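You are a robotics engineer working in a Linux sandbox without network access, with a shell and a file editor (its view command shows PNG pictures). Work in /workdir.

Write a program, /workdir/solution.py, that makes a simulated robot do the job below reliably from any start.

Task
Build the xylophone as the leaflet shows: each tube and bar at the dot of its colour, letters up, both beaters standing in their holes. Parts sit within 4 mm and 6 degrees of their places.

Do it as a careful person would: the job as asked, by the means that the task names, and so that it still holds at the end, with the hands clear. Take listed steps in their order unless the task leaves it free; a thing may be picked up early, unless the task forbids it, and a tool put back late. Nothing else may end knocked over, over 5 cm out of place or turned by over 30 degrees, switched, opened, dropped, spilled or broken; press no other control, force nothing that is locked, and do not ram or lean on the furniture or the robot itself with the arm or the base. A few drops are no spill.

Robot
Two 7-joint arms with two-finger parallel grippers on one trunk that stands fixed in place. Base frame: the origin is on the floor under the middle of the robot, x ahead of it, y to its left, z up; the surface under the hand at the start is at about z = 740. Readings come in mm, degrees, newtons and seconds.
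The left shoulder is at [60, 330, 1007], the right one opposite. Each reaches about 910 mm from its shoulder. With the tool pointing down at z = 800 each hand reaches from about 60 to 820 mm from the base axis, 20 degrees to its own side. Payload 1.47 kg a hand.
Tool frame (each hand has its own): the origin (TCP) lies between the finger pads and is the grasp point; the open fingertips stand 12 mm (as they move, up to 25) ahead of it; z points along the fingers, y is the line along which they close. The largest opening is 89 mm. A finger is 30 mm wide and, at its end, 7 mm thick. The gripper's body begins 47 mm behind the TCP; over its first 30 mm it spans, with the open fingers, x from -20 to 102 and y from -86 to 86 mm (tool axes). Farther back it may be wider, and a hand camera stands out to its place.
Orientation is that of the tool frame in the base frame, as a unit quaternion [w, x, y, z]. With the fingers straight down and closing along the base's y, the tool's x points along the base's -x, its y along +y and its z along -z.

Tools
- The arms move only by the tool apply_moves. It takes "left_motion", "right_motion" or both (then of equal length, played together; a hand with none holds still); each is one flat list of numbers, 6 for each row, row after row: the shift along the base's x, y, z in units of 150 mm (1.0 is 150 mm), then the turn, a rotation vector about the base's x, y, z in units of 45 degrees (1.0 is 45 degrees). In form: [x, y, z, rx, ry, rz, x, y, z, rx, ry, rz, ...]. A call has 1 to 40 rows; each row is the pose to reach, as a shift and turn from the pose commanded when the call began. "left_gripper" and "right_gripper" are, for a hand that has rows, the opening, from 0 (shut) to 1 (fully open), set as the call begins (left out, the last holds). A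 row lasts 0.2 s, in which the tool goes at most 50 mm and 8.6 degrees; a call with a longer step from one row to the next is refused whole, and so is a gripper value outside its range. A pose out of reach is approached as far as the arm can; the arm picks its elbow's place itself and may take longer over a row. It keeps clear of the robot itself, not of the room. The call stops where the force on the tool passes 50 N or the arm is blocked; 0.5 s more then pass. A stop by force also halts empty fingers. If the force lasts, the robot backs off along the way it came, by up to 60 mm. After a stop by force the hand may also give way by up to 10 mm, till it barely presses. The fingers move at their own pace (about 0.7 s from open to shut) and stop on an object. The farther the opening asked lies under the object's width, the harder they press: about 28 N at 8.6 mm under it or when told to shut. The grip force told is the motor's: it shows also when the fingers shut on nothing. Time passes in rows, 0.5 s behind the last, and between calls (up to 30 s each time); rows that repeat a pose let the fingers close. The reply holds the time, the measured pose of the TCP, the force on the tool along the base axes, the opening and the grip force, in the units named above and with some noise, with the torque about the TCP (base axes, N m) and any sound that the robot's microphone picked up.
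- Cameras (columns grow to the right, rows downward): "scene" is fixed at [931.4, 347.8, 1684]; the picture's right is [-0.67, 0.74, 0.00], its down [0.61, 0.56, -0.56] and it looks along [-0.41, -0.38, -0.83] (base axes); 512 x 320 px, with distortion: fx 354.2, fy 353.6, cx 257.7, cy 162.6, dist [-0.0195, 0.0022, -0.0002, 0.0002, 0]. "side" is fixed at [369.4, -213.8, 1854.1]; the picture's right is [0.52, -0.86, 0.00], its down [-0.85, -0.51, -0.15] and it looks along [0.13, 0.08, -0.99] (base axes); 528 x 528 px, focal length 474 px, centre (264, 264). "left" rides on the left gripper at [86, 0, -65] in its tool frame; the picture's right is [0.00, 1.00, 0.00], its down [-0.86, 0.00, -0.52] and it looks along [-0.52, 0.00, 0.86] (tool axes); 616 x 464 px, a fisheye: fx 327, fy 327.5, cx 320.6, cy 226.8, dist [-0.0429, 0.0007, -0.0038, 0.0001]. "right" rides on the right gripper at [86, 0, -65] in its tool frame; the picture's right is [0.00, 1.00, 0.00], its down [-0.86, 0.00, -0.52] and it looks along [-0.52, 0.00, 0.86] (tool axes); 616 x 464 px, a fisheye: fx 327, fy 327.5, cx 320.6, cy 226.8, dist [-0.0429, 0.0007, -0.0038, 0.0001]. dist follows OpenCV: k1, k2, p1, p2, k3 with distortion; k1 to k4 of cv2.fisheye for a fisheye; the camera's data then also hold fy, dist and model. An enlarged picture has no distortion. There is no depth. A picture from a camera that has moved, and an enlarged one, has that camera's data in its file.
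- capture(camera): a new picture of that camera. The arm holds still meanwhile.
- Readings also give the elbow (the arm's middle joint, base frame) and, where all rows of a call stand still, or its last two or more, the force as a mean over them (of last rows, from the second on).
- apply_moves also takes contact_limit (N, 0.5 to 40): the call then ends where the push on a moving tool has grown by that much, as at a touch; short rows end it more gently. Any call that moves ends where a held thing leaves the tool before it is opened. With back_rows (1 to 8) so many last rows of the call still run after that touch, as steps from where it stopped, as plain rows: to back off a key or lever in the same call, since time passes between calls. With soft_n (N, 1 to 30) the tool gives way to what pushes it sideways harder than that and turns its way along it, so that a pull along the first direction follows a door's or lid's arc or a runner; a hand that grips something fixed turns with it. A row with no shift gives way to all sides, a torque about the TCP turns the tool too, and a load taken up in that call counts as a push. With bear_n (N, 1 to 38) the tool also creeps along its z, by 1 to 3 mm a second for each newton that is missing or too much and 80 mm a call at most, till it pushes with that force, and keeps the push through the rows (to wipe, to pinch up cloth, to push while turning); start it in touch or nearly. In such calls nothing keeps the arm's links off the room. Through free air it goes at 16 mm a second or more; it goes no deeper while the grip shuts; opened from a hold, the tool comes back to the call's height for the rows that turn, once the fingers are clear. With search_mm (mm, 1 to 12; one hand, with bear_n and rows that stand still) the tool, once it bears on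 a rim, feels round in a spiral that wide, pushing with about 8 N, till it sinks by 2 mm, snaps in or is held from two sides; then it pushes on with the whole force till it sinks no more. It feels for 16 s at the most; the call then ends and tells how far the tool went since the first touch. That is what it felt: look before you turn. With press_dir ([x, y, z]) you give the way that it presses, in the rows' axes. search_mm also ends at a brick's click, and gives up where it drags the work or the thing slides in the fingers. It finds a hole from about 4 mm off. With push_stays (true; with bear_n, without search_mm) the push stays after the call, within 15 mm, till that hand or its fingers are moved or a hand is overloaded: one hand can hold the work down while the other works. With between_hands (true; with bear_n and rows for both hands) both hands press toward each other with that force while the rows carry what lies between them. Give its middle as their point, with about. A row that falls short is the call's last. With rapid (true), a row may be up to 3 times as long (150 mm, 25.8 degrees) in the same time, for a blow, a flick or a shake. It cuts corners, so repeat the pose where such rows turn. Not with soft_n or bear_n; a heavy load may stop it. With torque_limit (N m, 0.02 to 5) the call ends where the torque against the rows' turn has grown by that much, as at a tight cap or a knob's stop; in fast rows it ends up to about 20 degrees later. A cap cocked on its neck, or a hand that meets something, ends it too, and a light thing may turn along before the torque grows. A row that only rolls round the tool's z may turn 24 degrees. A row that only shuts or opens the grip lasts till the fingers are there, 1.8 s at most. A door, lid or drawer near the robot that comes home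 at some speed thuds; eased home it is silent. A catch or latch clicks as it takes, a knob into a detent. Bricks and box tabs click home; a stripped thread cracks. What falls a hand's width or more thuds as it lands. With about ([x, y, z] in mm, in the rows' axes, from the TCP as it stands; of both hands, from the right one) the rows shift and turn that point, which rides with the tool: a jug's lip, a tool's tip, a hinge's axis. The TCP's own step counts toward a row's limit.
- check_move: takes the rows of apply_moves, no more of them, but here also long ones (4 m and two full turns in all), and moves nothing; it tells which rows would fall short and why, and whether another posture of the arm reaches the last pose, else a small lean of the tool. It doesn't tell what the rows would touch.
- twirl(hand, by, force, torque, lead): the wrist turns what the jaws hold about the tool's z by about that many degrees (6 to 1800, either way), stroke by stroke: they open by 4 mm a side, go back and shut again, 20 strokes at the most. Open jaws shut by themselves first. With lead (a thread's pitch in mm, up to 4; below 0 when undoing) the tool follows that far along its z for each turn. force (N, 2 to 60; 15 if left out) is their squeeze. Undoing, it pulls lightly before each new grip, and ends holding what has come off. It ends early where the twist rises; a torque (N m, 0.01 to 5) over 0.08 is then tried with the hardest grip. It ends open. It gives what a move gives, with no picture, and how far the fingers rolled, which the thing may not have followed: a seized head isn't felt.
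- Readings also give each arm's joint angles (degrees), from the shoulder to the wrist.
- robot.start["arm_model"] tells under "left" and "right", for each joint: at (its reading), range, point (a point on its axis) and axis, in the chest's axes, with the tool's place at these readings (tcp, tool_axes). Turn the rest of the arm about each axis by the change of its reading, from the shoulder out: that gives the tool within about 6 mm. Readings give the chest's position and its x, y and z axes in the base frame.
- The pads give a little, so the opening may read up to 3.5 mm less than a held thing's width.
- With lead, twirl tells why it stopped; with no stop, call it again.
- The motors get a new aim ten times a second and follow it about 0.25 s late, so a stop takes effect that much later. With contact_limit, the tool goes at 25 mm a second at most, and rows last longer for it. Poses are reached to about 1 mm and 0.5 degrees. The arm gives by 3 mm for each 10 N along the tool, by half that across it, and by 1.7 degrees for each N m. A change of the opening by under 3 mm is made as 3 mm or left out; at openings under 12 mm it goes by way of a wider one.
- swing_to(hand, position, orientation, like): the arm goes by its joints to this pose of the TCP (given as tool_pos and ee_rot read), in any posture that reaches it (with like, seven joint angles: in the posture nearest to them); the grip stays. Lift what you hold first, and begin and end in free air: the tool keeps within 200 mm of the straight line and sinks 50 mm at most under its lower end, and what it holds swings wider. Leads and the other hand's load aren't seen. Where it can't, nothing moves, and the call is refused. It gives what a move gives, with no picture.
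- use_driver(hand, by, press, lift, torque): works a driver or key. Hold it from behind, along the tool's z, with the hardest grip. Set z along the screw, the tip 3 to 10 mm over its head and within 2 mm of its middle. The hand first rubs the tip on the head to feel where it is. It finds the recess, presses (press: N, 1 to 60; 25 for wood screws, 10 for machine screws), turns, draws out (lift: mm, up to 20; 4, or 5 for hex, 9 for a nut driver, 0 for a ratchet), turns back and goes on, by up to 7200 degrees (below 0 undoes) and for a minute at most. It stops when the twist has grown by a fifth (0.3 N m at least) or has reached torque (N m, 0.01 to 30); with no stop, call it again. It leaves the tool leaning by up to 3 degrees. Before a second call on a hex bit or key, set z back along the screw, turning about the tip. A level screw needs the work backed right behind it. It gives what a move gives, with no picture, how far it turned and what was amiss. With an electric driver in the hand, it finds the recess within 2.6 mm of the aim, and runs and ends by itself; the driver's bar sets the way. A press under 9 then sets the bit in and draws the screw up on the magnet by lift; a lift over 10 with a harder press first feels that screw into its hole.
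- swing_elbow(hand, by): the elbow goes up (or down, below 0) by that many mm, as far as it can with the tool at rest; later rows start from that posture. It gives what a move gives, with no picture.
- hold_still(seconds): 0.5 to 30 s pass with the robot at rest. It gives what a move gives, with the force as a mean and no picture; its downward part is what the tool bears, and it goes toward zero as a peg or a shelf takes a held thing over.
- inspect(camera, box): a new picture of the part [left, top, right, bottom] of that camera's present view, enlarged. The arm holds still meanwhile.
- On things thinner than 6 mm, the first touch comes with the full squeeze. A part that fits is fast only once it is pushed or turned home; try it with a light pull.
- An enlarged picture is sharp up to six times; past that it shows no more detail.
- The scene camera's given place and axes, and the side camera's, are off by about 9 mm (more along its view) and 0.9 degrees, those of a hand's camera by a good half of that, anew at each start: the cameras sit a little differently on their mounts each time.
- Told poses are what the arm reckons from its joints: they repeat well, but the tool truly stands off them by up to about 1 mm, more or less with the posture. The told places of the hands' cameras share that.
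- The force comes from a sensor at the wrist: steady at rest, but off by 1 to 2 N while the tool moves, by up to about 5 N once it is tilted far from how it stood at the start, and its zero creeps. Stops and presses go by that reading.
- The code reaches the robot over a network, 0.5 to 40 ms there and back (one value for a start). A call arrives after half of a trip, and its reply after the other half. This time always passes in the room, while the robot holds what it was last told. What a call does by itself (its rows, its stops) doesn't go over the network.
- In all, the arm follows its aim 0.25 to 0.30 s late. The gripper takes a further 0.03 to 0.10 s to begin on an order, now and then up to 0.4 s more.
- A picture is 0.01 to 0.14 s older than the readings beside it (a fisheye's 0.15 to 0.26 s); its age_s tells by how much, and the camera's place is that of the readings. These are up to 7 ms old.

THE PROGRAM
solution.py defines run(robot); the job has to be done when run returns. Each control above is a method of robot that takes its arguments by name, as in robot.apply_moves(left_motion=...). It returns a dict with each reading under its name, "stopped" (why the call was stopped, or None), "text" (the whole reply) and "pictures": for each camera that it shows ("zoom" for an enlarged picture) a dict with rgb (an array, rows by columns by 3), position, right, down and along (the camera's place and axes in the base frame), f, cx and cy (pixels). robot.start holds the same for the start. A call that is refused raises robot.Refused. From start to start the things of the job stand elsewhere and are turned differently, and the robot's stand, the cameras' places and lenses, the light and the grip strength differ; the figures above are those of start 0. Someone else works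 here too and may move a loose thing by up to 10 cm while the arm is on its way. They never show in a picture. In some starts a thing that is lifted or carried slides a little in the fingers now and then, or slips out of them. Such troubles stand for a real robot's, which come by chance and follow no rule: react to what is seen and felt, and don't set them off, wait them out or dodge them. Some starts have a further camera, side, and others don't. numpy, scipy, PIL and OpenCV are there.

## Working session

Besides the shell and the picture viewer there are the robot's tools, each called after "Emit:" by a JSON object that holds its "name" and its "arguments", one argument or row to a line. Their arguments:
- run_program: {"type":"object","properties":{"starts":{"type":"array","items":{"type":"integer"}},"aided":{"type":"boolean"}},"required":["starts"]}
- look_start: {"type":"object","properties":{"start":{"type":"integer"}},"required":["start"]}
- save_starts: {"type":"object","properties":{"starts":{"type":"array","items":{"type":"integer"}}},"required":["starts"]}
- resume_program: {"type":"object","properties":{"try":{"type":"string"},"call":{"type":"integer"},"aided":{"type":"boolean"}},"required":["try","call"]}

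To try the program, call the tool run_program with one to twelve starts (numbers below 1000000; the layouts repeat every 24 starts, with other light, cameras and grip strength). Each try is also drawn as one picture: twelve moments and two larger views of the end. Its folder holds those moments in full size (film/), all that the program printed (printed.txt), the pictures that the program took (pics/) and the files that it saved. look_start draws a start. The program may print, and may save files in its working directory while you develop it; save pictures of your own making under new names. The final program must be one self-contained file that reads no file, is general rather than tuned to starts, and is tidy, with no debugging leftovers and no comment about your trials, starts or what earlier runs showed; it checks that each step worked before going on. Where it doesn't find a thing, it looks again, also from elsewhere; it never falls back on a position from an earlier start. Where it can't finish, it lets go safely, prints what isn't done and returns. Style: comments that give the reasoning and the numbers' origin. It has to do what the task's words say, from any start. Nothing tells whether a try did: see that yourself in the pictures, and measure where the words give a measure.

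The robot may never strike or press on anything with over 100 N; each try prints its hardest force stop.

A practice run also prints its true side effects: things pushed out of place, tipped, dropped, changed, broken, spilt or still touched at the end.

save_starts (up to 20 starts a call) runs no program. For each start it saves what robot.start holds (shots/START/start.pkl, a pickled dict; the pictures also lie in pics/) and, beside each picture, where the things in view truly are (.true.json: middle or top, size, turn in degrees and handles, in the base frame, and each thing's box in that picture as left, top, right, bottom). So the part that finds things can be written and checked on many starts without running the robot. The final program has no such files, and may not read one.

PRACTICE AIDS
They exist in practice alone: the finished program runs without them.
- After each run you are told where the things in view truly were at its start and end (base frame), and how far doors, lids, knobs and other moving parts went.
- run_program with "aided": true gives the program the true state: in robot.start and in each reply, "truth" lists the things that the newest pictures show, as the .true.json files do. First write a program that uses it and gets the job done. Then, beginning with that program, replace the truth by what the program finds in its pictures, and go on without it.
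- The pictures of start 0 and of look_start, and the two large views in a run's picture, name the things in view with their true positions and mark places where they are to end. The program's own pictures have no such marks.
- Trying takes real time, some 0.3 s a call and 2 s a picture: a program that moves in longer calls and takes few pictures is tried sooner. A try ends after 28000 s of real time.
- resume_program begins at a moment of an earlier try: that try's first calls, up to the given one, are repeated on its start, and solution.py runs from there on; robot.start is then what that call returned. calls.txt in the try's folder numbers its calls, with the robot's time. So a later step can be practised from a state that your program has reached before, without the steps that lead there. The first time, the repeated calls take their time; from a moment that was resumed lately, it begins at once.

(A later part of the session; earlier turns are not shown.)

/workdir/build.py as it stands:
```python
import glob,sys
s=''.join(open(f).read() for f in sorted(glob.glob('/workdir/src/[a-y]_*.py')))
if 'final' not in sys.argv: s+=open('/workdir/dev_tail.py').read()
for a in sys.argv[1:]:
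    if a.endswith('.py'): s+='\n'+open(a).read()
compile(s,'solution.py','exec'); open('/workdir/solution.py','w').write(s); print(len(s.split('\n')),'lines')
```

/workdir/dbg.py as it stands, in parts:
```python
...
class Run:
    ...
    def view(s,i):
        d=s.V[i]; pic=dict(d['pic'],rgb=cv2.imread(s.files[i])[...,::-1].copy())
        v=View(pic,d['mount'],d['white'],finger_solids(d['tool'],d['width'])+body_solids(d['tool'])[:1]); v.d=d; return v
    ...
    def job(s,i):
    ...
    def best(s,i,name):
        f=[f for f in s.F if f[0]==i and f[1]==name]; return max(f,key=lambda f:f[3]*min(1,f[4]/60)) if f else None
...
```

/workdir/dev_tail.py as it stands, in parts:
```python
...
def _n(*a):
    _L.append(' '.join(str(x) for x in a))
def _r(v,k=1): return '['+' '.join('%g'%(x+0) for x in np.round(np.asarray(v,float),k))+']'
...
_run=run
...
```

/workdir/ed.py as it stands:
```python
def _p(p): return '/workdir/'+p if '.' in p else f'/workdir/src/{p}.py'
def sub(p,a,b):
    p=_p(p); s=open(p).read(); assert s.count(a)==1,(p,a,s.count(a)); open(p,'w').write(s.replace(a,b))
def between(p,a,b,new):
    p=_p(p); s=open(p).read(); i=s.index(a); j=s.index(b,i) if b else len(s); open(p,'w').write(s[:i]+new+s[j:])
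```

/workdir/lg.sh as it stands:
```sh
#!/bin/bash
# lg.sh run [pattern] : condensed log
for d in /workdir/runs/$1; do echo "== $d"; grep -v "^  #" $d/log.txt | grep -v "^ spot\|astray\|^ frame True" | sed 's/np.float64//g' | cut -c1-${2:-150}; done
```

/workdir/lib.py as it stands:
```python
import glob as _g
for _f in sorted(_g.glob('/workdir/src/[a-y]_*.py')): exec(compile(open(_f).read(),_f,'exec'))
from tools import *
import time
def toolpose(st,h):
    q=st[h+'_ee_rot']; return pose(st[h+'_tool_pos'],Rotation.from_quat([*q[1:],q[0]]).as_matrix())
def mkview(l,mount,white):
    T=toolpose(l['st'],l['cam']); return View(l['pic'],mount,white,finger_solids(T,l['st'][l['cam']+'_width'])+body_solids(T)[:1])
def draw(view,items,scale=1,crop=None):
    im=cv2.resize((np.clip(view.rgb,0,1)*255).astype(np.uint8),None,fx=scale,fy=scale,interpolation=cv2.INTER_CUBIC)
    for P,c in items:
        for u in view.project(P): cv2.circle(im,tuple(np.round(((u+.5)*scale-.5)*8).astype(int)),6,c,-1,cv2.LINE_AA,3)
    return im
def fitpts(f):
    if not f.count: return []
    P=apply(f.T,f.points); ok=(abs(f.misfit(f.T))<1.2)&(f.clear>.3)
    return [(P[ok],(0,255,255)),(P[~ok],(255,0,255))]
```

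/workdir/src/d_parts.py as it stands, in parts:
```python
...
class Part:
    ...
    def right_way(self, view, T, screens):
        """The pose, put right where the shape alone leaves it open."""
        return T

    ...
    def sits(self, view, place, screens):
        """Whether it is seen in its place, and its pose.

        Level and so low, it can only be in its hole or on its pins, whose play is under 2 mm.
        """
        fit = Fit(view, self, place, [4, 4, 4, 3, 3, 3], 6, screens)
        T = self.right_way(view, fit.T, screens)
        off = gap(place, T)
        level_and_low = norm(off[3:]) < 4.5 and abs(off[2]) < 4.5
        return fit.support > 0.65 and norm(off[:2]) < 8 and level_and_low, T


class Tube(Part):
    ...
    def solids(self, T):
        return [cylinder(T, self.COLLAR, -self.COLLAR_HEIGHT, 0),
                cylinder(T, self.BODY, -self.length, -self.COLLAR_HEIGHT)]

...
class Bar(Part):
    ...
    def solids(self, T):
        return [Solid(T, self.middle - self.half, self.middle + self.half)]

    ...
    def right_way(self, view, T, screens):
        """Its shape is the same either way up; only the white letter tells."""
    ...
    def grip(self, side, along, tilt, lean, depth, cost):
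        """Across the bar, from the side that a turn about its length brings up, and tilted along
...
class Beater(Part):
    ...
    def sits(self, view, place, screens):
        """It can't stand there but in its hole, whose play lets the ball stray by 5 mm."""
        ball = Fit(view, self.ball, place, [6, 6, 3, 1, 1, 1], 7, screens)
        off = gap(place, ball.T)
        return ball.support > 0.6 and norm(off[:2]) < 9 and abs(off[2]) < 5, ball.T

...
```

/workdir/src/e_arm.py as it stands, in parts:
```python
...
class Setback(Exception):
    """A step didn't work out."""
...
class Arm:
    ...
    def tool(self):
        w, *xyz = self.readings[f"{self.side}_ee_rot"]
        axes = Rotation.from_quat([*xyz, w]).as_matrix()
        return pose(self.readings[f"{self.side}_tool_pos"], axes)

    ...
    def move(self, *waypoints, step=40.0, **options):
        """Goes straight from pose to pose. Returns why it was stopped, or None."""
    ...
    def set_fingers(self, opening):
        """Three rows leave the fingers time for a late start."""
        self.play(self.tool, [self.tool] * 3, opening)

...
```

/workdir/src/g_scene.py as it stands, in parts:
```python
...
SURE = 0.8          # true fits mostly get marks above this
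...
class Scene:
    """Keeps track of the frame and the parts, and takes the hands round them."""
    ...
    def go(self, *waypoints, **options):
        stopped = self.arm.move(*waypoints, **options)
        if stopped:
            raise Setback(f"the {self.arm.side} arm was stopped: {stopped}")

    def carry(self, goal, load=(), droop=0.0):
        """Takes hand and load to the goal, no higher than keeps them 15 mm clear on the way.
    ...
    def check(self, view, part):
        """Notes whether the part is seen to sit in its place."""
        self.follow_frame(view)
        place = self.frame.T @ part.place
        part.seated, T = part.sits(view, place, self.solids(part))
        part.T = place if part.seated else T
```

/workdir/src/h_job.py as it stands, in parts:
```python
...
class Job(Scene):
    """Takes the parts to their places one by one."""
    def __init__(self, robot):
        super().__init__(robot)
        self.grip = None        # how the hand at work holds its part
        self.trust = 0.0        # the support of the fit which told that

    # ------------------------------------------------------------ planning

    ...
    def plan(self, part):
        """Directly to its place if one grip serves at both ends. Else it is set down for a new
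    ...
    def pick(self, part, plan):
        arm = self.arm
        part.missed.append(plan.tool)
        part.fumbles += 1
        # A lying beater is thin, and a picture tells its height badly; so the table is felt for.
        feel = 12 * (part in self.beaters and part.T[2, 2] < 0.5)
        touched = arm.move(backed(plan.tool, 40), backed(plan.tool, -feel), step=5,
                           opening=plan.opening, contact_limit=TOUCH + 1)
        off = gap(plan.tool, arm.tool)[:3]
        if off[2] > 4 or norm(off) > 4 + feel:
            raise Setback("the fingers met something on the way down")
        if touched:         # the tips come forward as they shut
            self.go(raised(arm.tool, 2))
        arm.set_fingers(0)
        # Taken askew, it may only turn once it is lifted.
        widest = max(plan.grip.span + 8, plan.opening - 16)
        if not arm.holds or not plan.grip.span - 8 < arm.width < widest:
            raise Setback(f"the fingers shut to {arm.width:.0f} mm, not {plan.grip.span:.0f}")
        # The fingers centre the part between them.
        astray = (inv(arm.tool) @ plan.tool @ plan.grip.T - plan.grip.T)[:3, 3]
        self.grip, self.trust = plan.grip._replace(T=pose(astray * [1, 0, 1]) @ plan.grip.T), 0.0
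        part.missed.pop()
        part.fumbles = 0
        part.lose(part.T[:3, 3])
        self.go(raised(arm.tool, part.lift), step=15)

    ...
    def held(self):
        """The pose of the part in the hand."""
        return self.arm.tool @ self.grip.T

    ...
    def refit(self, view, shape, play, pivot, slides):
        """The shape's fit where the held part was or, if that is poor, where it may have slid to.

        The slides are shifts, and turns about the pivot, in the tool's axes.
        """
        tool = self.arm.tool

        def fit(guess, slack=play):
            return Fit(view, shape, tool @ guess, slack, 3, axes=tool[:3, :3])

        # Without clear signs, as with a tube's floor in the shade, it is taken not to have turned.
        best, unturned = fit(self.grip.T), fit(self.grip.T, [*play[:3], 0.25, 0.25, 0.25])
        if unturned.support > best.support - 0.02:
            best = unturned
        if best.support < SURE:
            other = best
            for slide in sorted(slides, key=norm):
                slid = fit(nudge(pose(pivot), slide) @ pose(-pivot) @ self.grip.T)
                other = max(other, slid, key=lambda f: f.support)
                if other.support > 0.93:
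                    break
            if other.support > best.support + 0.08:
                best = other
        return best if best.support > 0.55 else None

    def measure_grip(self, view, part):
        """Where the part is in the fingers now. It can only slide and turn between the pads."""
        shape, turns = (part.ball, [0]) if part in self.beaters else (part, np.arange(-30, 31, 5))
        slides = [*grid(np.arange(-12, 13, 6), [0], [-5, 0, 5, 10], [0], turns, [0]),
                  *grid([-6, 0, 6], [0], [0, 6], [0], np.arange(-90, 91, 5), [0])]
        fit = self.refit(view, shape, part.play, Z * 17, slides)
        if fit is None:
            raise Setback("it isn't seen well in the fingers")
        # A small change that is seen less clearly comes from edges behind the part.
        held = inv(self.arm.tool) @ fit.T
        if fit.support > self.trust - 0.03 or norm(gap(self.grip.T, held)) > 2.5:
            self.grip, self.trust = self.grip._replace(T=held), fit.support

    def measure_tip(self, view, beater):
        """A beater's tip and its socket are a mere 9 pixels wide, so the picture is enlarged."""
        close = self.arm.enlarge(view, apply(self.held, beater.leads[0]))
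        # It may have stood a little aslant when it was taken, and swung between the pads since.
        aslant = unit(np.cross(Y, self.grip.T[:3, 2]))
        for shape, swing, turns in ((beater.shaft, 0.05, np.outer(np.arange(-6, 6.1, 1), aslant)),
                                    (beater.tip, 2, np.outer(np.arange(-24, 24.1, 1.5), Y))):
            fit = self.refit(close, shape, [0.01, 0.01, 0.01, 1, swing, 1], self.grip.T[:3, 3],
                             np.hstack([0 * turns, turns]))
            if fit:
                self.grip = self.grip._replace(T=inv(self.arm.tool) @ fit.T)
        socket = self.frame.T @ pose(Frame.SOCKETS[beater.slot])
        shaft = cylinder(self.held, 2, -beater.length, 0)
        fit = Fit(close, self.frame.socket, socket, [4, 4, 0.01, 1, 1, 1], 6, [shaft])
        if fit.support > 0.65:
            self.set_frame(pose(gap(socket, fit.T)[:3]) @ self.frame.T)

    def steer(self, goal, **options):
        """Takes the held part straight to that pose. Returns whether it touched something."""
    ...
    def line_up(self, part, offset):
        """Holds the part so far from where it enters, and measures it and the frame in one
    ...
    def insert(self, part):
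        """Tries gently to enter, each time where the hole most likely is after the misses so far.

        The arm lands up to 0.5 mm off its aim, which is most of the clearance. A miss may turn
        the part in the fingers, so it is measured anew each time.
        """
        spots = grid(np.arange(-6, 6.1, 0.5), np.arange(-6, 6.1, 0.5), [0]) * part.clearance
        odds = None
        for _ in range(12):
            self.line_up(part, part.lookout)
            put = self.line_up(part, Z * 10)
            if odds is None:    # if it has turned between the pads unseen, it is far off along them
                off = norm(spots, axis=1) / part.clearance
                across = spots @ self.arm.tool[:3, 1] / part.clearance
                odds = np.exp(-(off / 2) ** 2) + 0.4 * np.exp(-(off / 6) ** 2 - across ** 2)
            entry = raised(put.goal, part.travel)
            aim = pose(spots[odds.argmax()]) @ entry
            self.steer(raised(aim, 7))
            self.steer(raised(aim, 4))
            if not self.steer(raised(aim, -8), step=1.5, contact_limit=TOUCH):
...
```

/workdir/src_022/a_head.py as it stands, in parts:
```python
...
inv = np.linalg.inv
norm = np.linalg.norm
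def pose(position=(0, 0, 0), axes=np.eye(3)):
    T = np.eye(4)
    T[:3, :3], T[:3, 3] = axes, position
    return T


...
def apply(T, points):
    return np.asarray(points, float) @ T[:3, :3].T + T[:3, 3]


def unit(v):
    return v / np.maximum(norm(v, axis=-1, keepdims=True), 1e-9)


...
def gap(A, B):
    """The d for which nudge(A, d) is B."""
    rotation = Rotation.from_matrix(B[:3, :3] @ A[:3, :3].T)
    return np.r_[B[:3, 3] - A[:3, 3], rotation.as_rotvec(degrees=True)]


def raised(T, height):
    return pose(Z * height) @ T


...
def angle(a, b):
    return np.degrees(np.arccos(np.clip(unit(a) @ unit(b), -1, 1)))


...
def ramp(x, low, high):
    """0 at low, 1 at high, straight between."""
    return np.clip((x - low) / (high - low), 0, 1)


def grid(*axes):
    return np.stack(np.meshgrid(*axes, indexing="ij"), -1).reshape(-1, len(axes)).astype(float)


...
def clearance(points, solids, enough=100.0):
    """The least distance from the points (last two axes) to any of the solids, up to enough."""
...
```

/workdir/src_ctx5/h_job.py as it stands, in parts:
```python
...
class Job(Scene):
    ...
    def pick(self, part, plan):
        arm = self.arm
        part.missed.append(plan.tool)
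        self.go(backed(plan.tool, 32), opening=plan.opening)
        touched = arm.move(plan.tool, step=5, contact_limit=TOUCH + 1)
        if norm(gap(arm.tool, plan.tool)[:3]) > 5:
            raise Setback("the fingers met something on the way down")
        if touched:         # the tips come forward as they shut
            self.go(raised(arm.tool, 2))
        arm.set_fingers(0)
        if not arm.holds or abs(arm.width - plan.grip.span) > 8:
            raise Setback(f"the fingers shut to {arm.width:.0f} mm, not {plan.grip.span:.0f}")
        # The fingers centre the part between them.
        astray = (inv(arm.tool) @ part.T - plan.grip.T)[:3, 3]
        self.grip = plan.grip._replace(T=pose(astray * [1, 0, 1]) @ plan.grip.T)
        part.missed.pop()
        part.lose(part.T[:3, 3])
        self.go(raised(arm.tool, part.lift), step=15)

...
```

```bash
cd /workdir; for s in 96 97 102 104 113; do ./lg.sh "023_start$s" 110 | grep -A2 INJECT | grep SPOT; done; ./lg.sh "023_start99" 120 | sed -n '/INSTALL yellow/,$p' | head -70
```

```text
 SPOT v20 red tube 0.86 [696 -137 922] err[1 0 -2] tilt0/0
 SPOT v37 green tube 0.71 [583 -113 895] err[0 0 0] tilt0/0
 SPOT v51 purple tube 0.92 [490 -83 880] err[0 -1 0] tilt0/0
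 SPOT v20 red tube 0.86 [509 -49 923] err[0 1 -1] tilt0/0
 SPOT v30 orange tube 0.92 [628 14 847] err[1 1 1] tilt98/86
 SPOT v40 yellow tube 0.86 [605 -29 874] err[-1 1 0] tilt69/69
 SPOT v49 green tube 0.88 [631 9 895] err[0 0 0] tilt0/0
 SPOT v62 purple tube 0.96 [712 56 880] err[0 0 0] tilt0/0
 SPOT v21 red tube 0.9 [655 1 853] err[0 0 -3] tilt87/88
 SPOT v31 orange tube 0.96 [661 39 914] err[-1 0 0] tilt0/0
 SPOT v49 blue tube 0.89 [687 -87 888] err[0 1 -1] tilt0/0
 SPOT v20 red tube 0.85 [447 105 924] err[0 0 0] tilt0/0
 SPOT v29 orange tube 0.95 [423 16 876] err[1 -2 -5] tilt55/56
 SPOT v40 yellow tube 0.89 [482 -61 847] err[-2 1 4] tilt105/90
 SPOT v54 green tube 0.89 [464 -46 893] err[0 0 -2] tilt0/0
 SPOT v66 blue tube 0.87 [488 -128 856] err[0 0 -2] tilt71/71
 SPOT v25 orange tube 0.87 [699 -18 876] err[0 -1 -3] tilt62/60
 SPOT v35 yellow tube 0.88 [501 -9 851] err[-1 -2 -3] tilt87/85
 SPOT v48 green tube 0.86 [537 -20 895] err[0 -1 -1] tilt0/0
 SPOT v58 blue tube 0.92 [483 16 887] err[1 -2 -2] tilt0/0
INSTALL yellow tube call 131 cpu 88
 close v31 1.0 [621 180 809] err[1 1 1] tilt0/0
 PICK 2.1 l az45 tilt33 lean-0 open 49 direct
 grip v32 1.00/87 best1.00 [-0.2 0.7 0.3 0 -0.1 0] err[0 0 0] tilt0/1
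INJECT at [556 -21 954]
SETBACK #142 injected drop
 SPOT v34 yellow tube 0.77 [574 -7 903] err[2 0 -3] tilt0/0
 close v35 0.98 [572 -6 906] err[0 1 0] tilt0/0
 close v36 1.0 [572 -7 907] err[0 1 1] tilt0/0
 PICK 2.0 l az-75 tilt33 lean-0 open 49 direct
SETBACK #160 the left arm was stopped: stopped in row 5 (left hand): the held thing left the tool
 SPOT v38 yellow tube 0.8 [547 -83 865] err[2 0 -1] tilt70/69
 close v39 0.82 [547 -84 864] err[1 -1 -2] tilt69/69
 close v40 0.93 [545 -82 868] err[-5 2 3] tilt70/69
 PICK 6.0 r az-100 tilt-39 lean-14 open 49 direct
 grip v41 0.82/84 best0.82 [-0.7 0.9 2.1 0.1 1.6 0] err[-6 1 -2] tilt2/8
 grip v42 0.83/85 best0.83 [0 -0.2 -0.5 0 0 0] err[-5 1 -1] tilt0/8
 peck MISS az-73 tilt30 lean-0
 grip v43 0.79/82 best0.81 [-0.3 -0.2 0.6 0 0 0] err[-5 2 -1] tilt0/7
 grip v44 0.82/84 best0.82 [0.4 0.1 -0.4 0 0 0] err[-5 1 -1] tilt0/8
 peck MISS az-73 tilt29 lean0
 grip v45 0.85/80 best0.85 [-0.5 0 0.3 0.1 1.3 0.1] err[-4 1 -1] tilt2/8
 grip v46 0.81/81 best0.83 [0 -0.1 -0.3 0 0 0] err[-4 0 -1] tilt0/7
 grip v47 0.81/80 best0.81 [0 0 0 0 0 0] err[-5 1 -1] tilt0/7
 peck MISS az-73 tilt28 lean0
 grip v48 0.83/81 best0.83 [-0.1 -0.1 0.7 0.1 0.5 0.1] err[-4 1 -2] tilt0/7
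 grip v49 0.84/81 best0.84 [0.5 0.2 -0.6 0 0 0] err[-4 0 -1] tilt0/7
 grip v50 0.85/81 best0.85 [-0.3 -0.1 -0.2 0 0 0] err[-5 1 -1] tilt0/7
 peck MISS az-73 tilt28 lean1
 grip v51 0.81/81 best0.81 [0.5 0.5 1 0 0 0] err[-4 1 0] tilt0/7
 grip v52 0.85/79 best0.85 [0.2 -0.1 -0.4 0 0 0] err[-5 -1 0] tilt0/7
 peck MISS az-58 tilt28 lean1
 grip v53 0.86/80 best0.86 [-0.2 -0.4 0.4 0 0 0] err[-4 0 0] tilt0/7
 grip v54 0.85/80 best0.85 [0.4 0.1 -0.4 0.2 -0.6 0.1] err[-4 -1 -1] tilt0/7
 peck MISS az-58 tilt28 lean1
 grip v55 0.80/80 best0.80 [-0.1 0 0.2 0.1 0 0.1] err[-5 -1 0] tilt0/7
 grip v56 0.77/80 best0.83 [0 0 0 0 0 0] err[-4 -1 0] tilt0/7
 peck MISS az-58 tilt28 lean1
 grip v57 0.86/80 best0.86 [0.1 0.1 0 0.2 0.5 0.1] err[-4 -1 0] tilt1/7
 grip v58 0.81/80 best0.81 [0 0 0 0 0 0] err[-4 -1 0] tilt0/7
 peck MISS az-58 tilt28 lean1
 grip v59 0.85/80 best0.85 [0.2 0.1 -0.1 0 0 0] err[-4 -2 0] tilt0/7
 grip v60 0.84/80 best0.85 [-0.2 0 0.1 0 0 0] err[-4 -1 0] tilt0/7
 peck MISS az-58 tilt28 lean1
 grip v61 0.85/80 best0.85 [0 0.3 0 0 0 0] err[-5 -1 0] tilt0/7
 grip v62 0.81/80 best0.81 [0 0 0 0 0 0] err[-5 -1 0] tilt0/7
 peck MISS az-58 tilt28 lean1
   TEXT ['heard: thud']
SETBACK #264 the right arm was stopped: stopped in row 5 (right hand): the held thing left the tool
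 SPOT v64 yellow tube 0.88 [560 -31 848] err[1 2 -4] tilt89/90
 CHECK-NO v65 yellow tube 0.43 [0.9 2.1 0.9 0.7 -0.1 0] err[-27 -8 -33] tilt1/90
 close v65 0.83 [565 -30 852] err[-27 -8 -33] tilt1/90
 close v66 0.55 False 
 SPOT v64 yellow tube 0.6 [592 -21 841] err[-9 -2 22] tilt163/90
 close v67 0.73 [589 -21 823] err[-3 1 6] tilt180/90
 close v68 0.6 False 
 SPOT v69 yellow tube 0.7 [643 -6 841] err[19 6 -5] tilt98/90
 CHECK-NO v70 yellow tube 0.33 [1.8 2.5 1.3 0 -0.2 0.7] err[-26 -8 -32] tilt0/90
 close v70 0.86 [566 -30 853] err[-26 -8 -32] tilt0/90
 close v71 0.53 False 
 close v72 0.41 False 
 SPOT v73 yellow tube 0.89 [562 -33 847] err[2 0 -3] tilt90/90
 CHECK-NO v74 yellow tube 0.38 [1.7 2.8 0.2 -0.4 0.4 0] err[-24 -7 -33] tilt1/90
 close v74 0.86 [568 -29 852] err[-24 -7 -33] tilt1/90
 close v75 0.56 False 
 close v76 0.48 False 
 SPOT v77 yellow tube 0.53 [618 -16 849] err[26 6 -36] tilt0/90
 SPOT v78 yellow tube 0.54 [598 -10 845] err[22 12 -37] tilt27/90
 SPOT v79 yellow tube 0.48 [596 -6 854] err[4 16 -31] tilt0/90
 SPOT v80 yellow tube 0.88 [560 -30 848] err[0 3 -3] tilt90/90
```

```bash
cd /workdir && cat > t37.py <<'E'
import glob,re,collections
H=collections.defaultdict(collections.Counter)
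for d in sorted(glob.glob('runs/01[6-9]*')+glob.glob('runs/02*')):
    try: L=open(d+'/log.txt').read().split('\n')
    except: continue
    n=0
    for l in L:
        if l.startswith('INSTALL'): name=l.split()[1:3]; kind=name[1] if name[0]!='beater' else 'beater'
        if l.startswith(' PICK'): n=0
        if 'peck MISS' in l: n+=1
        if 'peck in' in l:
            H[kind][n]+=1
            if n>2: print(d,name,n)
            n=0
        if l.startswith('SETBACK') and n: H[kind][-n]+=1; print(d,name,-n,l[:70]); n=0
for k,v in H.items(): print(k,sorted(v.items()))
E
python3 t37.py; export OMP_NUM_THREADS=1; python3 dbg.py 023_start99 44:yellow_tube 40:yellow_tube 32:yellow_tube
```

```text
runs/016_start25 ['orange', 'tube'] 3
runs/016_start30 ['orange', 'tube'] 6
runs/016_start30 ['red', 'bar'] -12 SETBACK #593 it doesn't go in
runs/016_start30 ['red', 'bar'] 7
runs/016_start30 ['red', 'bar'] 9
runs/016_start34 ['red', 'tube'] 9
runs/016_start35 ['yellow', 'bar'] -12 SETBACK #882 it doesn't go in
runs/016_start35 ['yellow', 'bar'] -12 SETBACK #993 it doesn't go in
runs/016_start45 ['beater', '2'] 5
runs/016_start47 ['orange', 'bar'] 3
runs/017_start37 ['red', 'tube'] -12 SETBACK #168 it doesn't go in
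runs/017_start43 ['orange', 'tube'] 3
runs/018_start44 ['beater', '2'] -12 SETBACK #454 it doesn't go in
runs/018_start61 ['red', 'bar'] 3
runs/018_start62 ['beater', '2'] 4
runs/019_start58 ['beater', '1'] -4 SETBACK #615 it can't be put there as it is held
runs/019_start62 ['orange', 'tube'] 4
runs/021_start29 ['green', 'tube'] -5 SETBACK #402 the arm doesn't reach there
runs/021_start29 ['green', 'tube'] -12 SETBACK #517 it doesn't go in
runs/021_start29 ['green', 'tube'] -1 SETBACK #547 it can't be put there as it is held
runs/021_start29 ['green', 'tube'] 9
runs/023_start99 ['yellow', 'tube'] -10 SETBACK #264 the right arm was stopped: stopped in row 5 (right hand):
tube [(-12, 2), (-10, 1), (-5, 1), (-1, 1), (0, 311), (1, 3), (2, 4), (3, 2), (4, 1), (6, 1), (9, 2)]
bar [(-12, 3), (0, 289), (1, 3), (3, 2), (7, 1), (9, 1)]
beater [(-12, 1), (-4, 1), (0, 92), (1, 2), (4, 1), (5, 1)]
```

View /workdir/v/a.png

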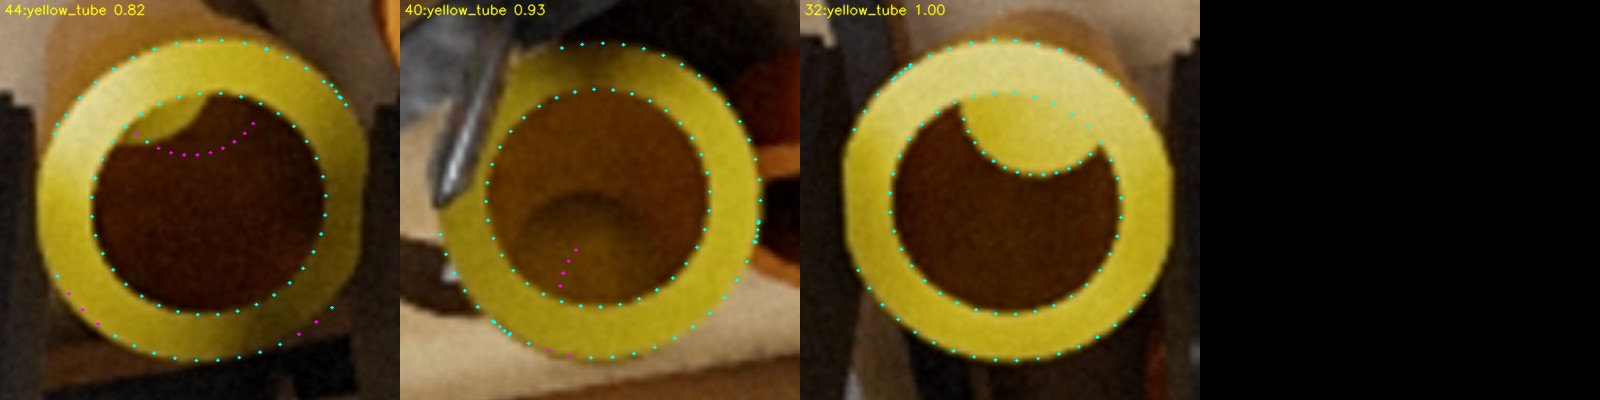

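```bash
cd /workdir && export OMP_NUM_THREADS=1; python3 - <<'E'
from ed import *
# a failed check leaves the pose alone
sub('g_scene','''        part.seated, T = part.sits(view, place, self.solids(part))
        part.T = place if part.seated else T
''','''        part.seated = part.sits(view, place, self.solids(part))
        if part.seated:
            part.T = place
''')
sub('d_parts','''        """Whether it is seen in its place, and its pose.
''','''        """Whether it is seen in its place, and the right way up.
''')
sub('d_parts','''        T = self.right_way(view, fit.T, screens)
        off = gap(place, T)
''','''        off = gap(place, self.right_way(view, fit.T, screens))
''')
sub('d_parts','''and level_and_low, T''','''and level_and_low''')
sub('d_parts','''and abs(off[2]) < 5, ball.T''','''and abs(off[2]) < 5''')
# sideways leans in the fingers
sub('h_job','''        self.trust = 0.0        # the support of the fit which told that
''','''        self.trust = 0.0        # the support of the fit which told that
        self.misses = 0         # how often the part has missed its place in this grip
''')
sub('h_job','''        if best.support < SURE:
            other = best
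''','''        if best.support < (0.9 if self.misses else SURE):
            other = best
''')
sub('h_job','''        self.grip, self.trust = plan.grip._replace(T=pose(astray * [1, 0, 1]) @ plan.grip.T), 0.0
''','''        self.grip = plan.grip._replace(T=pose(astray * [1, 0, 1]) @ plan.grip.T)
        self.trust, self.misses = 0.0, 0
''')
sub('h_job','''        """Where the part is in the fingers now. It can only slide and turn between the pads."""
''','''        """Where the part is in the fingers now. It can slide and turn between the pads, and
        friction may hold it a little aslant, as it lay."""
''')
sub('h_job','''                  *grid([-6, 0, 6], [0], [0, 6], [0], np.arange(-90, 91, 5), [0])]
''','''                  *grid([-6, 0, 6], [0], [0, 6], [0], np.arange(-90, 91, 5), [0]),
                  *self.slants(np.arange(-12, 13, 3))]
''')
sub('h_job','''    def measure_grip(self, view, part):
''','''    def slants(self, angles):
        """Slides that lean the held part's axis toward one pad or the other."""
        return np.outer(angles, np.r_[0, 0, 0, unit(np.cross(Y, self.grip.T[:3, 2]))])

    def measure_grip(self, view, part):
''')
between('h_job','''        aslant = unit(np.cross(Y''','''            if fit:
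                self.grip = self.grip._replace(T=inv(self.arm.tool) @ fit.T)''','''        swings = np.outer(np.arange(-24, 24.1, 1.5), np.r_[0, 0, 0, Y])
        for shape, swing, slides in ((beater.shaft, 0.05, self.slants(np.arange(-6, 7))),
                                     (beater.tip, 2, swings)):
            play = [0.01, 0.01, 0.01, 1, swing, 1]
            fit = self.refit(close, shape, play, self.grip.T[:3, 3], slides)
''')
sub('h_job','''        odds = None
        for _ in range(12):
''','''        while self.misses < 8:      # after so many, a new grip is the better hope
''')
sub('h_job','''            if odds is None:    # if it''','''            if not self.misses:     # if it''')
sub('h_job','''            self.trust = 0.0
            self.steer(raised(aim, 20))
''','''            self.trust, self.misses = 0.0, self.misses + 1
            self.steer(raised(aim, 20))
''')
E
cat > t31.py <<'E'
from dbg import *
r=Run('023_start99')
for i in (41,43,44,50):
    J=r.job(i); J.misses=i>42; p=J.tubes[2]; g=J.grip.T; t=time.time(); J.measure_grip(r.view(i),p); print(i,gap(g,J.grip.T).round(1),J.trust,angle(J.held[:3,2],Z),time.time()-t)
E
python3 t31.py; python3 t18.py 023_start99 yellow_tube 65 70; sed -n '/def insert/,/def set_down/p' src/h_job.py; grep -n "sits\|\.check(" src/*.py dev_tail.py
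```

```text
41 [-0.7  0.9  2.1  0.1  1.6  0. ] 0.8214285969734192 2.030155335120679 0.06734132766723633
43 [ 0.7 -0.3 -0.4  5.7  1.8  3.1] 0.8933013081550598 6.570553081889759 11.069467782974243
44 [ 0.4  0.1 -0.4  0.  -0.   0. ] 0.8192341327667236 0.3657145813256019 10.735177278518677
50 [-0.3 -0.1 -0.2  0.  -0.   0. ] 0.8331060409545898 0.250796263482384 11.18164849281311
65 close 0.83 (array([559., -32., 848.]), array([-0.95, -0.33, -0.01])) 1.6
70 close 0.86 (array([559., -32., 849.]), array([-0.95, -0.33, -0.02])) 3.2
    def insert(self, part):
        """Tries gently to enter, each time where the hole most likely is after the misses so far.

        The arm lands up to 0.5 mm off its aim, which is most of the clearance. A miss may turn
        the part in the fingers, so it is measured anew each time.
        """
        spots = grid(np.arange(-6, 6.1, 0.5), np.arange(-6, 6.1, 0.5), [0]) * part.clearance
        while self.misses < 8:      # after so many, a new grip is the better hope
            self.line_up(part, part.lookout)
            put = self.line_up(part, Z * 10)
            if not self.misses:     # if it has turned between the pads unseen, it is far off along them
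                off = norm(spots, axis=1) / part.clearance
                across = spots @ self.arm.tool[:3, 1] / part.clearance
                odds = np.exp(-(off / 2) ** 2) + 0.4 * np.exp(-(off / 6) ** 2 - across ** 2)
            entry = raised(put.goal, part.travel)
            aim = pose(spots[odds.argmax()]) @ entry
            self.steer(raised(aim, 7))
            self.steer(raised(aim, 4))
            if not self.steer(raised(aim, -8), step=1.5, contact_limit=TOUCH):
                # On from where it went in. Should it bind, it slides home once it is let go.
                # A beater's tip may have passed beside the frame, so the hole's bottom is felt for.
                T, feel = self.held, 10 * (part in self.beaters and put.drop == 0)
                down = raised(T, put.goal[2, 3] + put.drop - feel - T[2, 3])
                if not self.steer(down, step=4, contact_limit=TOUCH + 1) and feel:
                    raise Setback("its tip has missed the frame")
                self.let_go(part)
                self.check(self.arm.look(), part)
                if not part.seated:
                    raise Setback("it isn't seen in its place")
                return
            tried = (apply(self.held, part.leads) - apply(entry, part.leads)).mean(0)
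            odds *= 0.5 + ramp(norm((spots - tried)[:, :2], axis=1) / part.clearance, 0.5, 1.5)
            self.trust, self.misses = 0.0, self.misses + 1
            self.steer(raised(aim, 20))
        raise Setback("it doesn't go in")

    def set_down(self, part, stands):
src/d_parts.py:155:    def sits(self, view, place, screens):
src/d_parts.py:437:    def sits(self, view, place, screens):
src/g_scene.py:310:            self.check(view, wanted)
src/g_scene.py:317:        part.seated = part.sits(view, place, self.solids(part))
src/h_job.py:321:                self.check(self.arm.look(), part)
src/h_job.py:406:                    self.check(view, part)
```

```bash
cd /workdir && export OMP_NUM_THREADS=1; python3 - <<'E'
from ed import *
sub('h_job','''        self.misses = 0         # how often the part has missed its place in this grip
''','''        self.misses = []        # the offsets at which the part didn't go in, in this grip
''')
sub('h_job','self.trust, self.misses = 0.0, 0','self.trust, self.misses = 0.0, []')
sub('h_job','''        if best.support < (0.9 if self.misses else SURE):
''','''        # A miss is a sign of its own that the part isn't held as thought.
        good, lead = (0.9, 0.04) if self.misses else (SURE, 0.08)
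        if best.support < good:
''')
sub('h_job','best.support + 0.08:','best.support + lead:')
between('h_job','''    def insert(self, part):''','''            self.steer(raised(aim, 7))''','''    def likeliest(self, part):
        """Where the hole most likely is after the misses so far, counted from where it is seen.

        The arm lands up to 0.5 mm off its aim, which is most of the clearance. If the part has
        turned between the pads unseen, it is much farther off, but only along them.
        """
        spots = grid(np.arange(-6, 6.1, 0.5), np.arange(-6, 6.1, 0.5), [0])     # in clearances
        off, across = norm(spots, axis=1), spots @ self.arm.tool[:3, 1]
        odds = np.exp(-(off / 2) ** 2) + 0.4 * np.exp(-(off / 6) ** 2 - across ** 2)
        for miss in self.misses:
            odds *= 0.5 + ramp(norm(spots[:, :2] - miss[:2] / part.clearance, axis=1), 0.5, 1.5)
        return spots[odds.argmax()] * part.clearance

    def insert(self, part):
        """Tries gently to enter. A miss may turn the part in the fingers, so it is measured
        anew each time; after eight misses, a new grip is the better hope."""
        while len(self.misses) < 8:
            self.line_up(part, part.lookout)
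            put = self.line_up(part, Z * 10)
            entry = raised(put.goal, part.travel)
            aim = pose(self.likeliest(part)) @ entry
''')
between('h_job','''            tried = (apply(self.held''','''            self.steer(raised(aim, 20))''','''            self.misses.append((apply(self.held, part.leads) - apply(entry, part.leads)).mean(0))
            self.trust = 0.0
''')
E
python3 t31.py; awk 'length>100 {print FILENAME":"FNR": "$0}' src/*.py
cat > x3.py <<'E'
def DEV(robot):
    """drops bars and beaters early in the carry, as real slips do; tubes are left out"""
    rng=np.random.default_rng(int(abs(robot.start['left_tool_pos'][0])*10)+1); go=Scene.go; carry=Scene.carry; state={'on':False}; done=set(); cur=[None]
    install=Job.install
    def ins(s,part):
        cur[0]=part; install(s,part)
    Job.install=ins
    def carry2(s,goal,load=(),*a):
        p=cur[0]; state['on']=bool(load) and p.name not in done and rng.random()<(0.8 if p in s.beaters else 0.3)
        if load: done.add(p.name)
        carry(s,goal,load,*a)
    def go2(s,*w,**k):
        if not state['on']: return go(s,*w,**k)
        state['on']=False; i=int(rng.integers(1,9)); go(s,*w[:i],**k); s.arm.move(*w[i:i+3],opening=s.arm.width+10,**k); s.arm.set_fingers(0)
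        _n('INJECT at',_r(s.arm.tool[:3,3],0)); raise Setback('injected drop')
    Scene.carry=carry2; Scene.go=go2
    CAP[:]=[1000,600]
    _run(robot)
E
python3 build.py
```

```text
41 [-0.7  0.9  2.1  0.1  1.6  0. ] 0.8214285969734192 2.030155335120679 0.06659173965454102
43 [ 0.7 -0.3 -0.4  5.7  1.8  3.1] 0.8933013081550598 6.570553081889759 11.459262132644653
44 [ 0.9  0.1 -0.9  2.7  0.9  1.5] 0.8780487775802612 3.574339088904001 11.108896970748901
50 [ 0.7 -0.1 -1.2  5.6  1.   2.9] 0.9014655351638794 6.16411442405704 11.086129665374756
2172 lines
```

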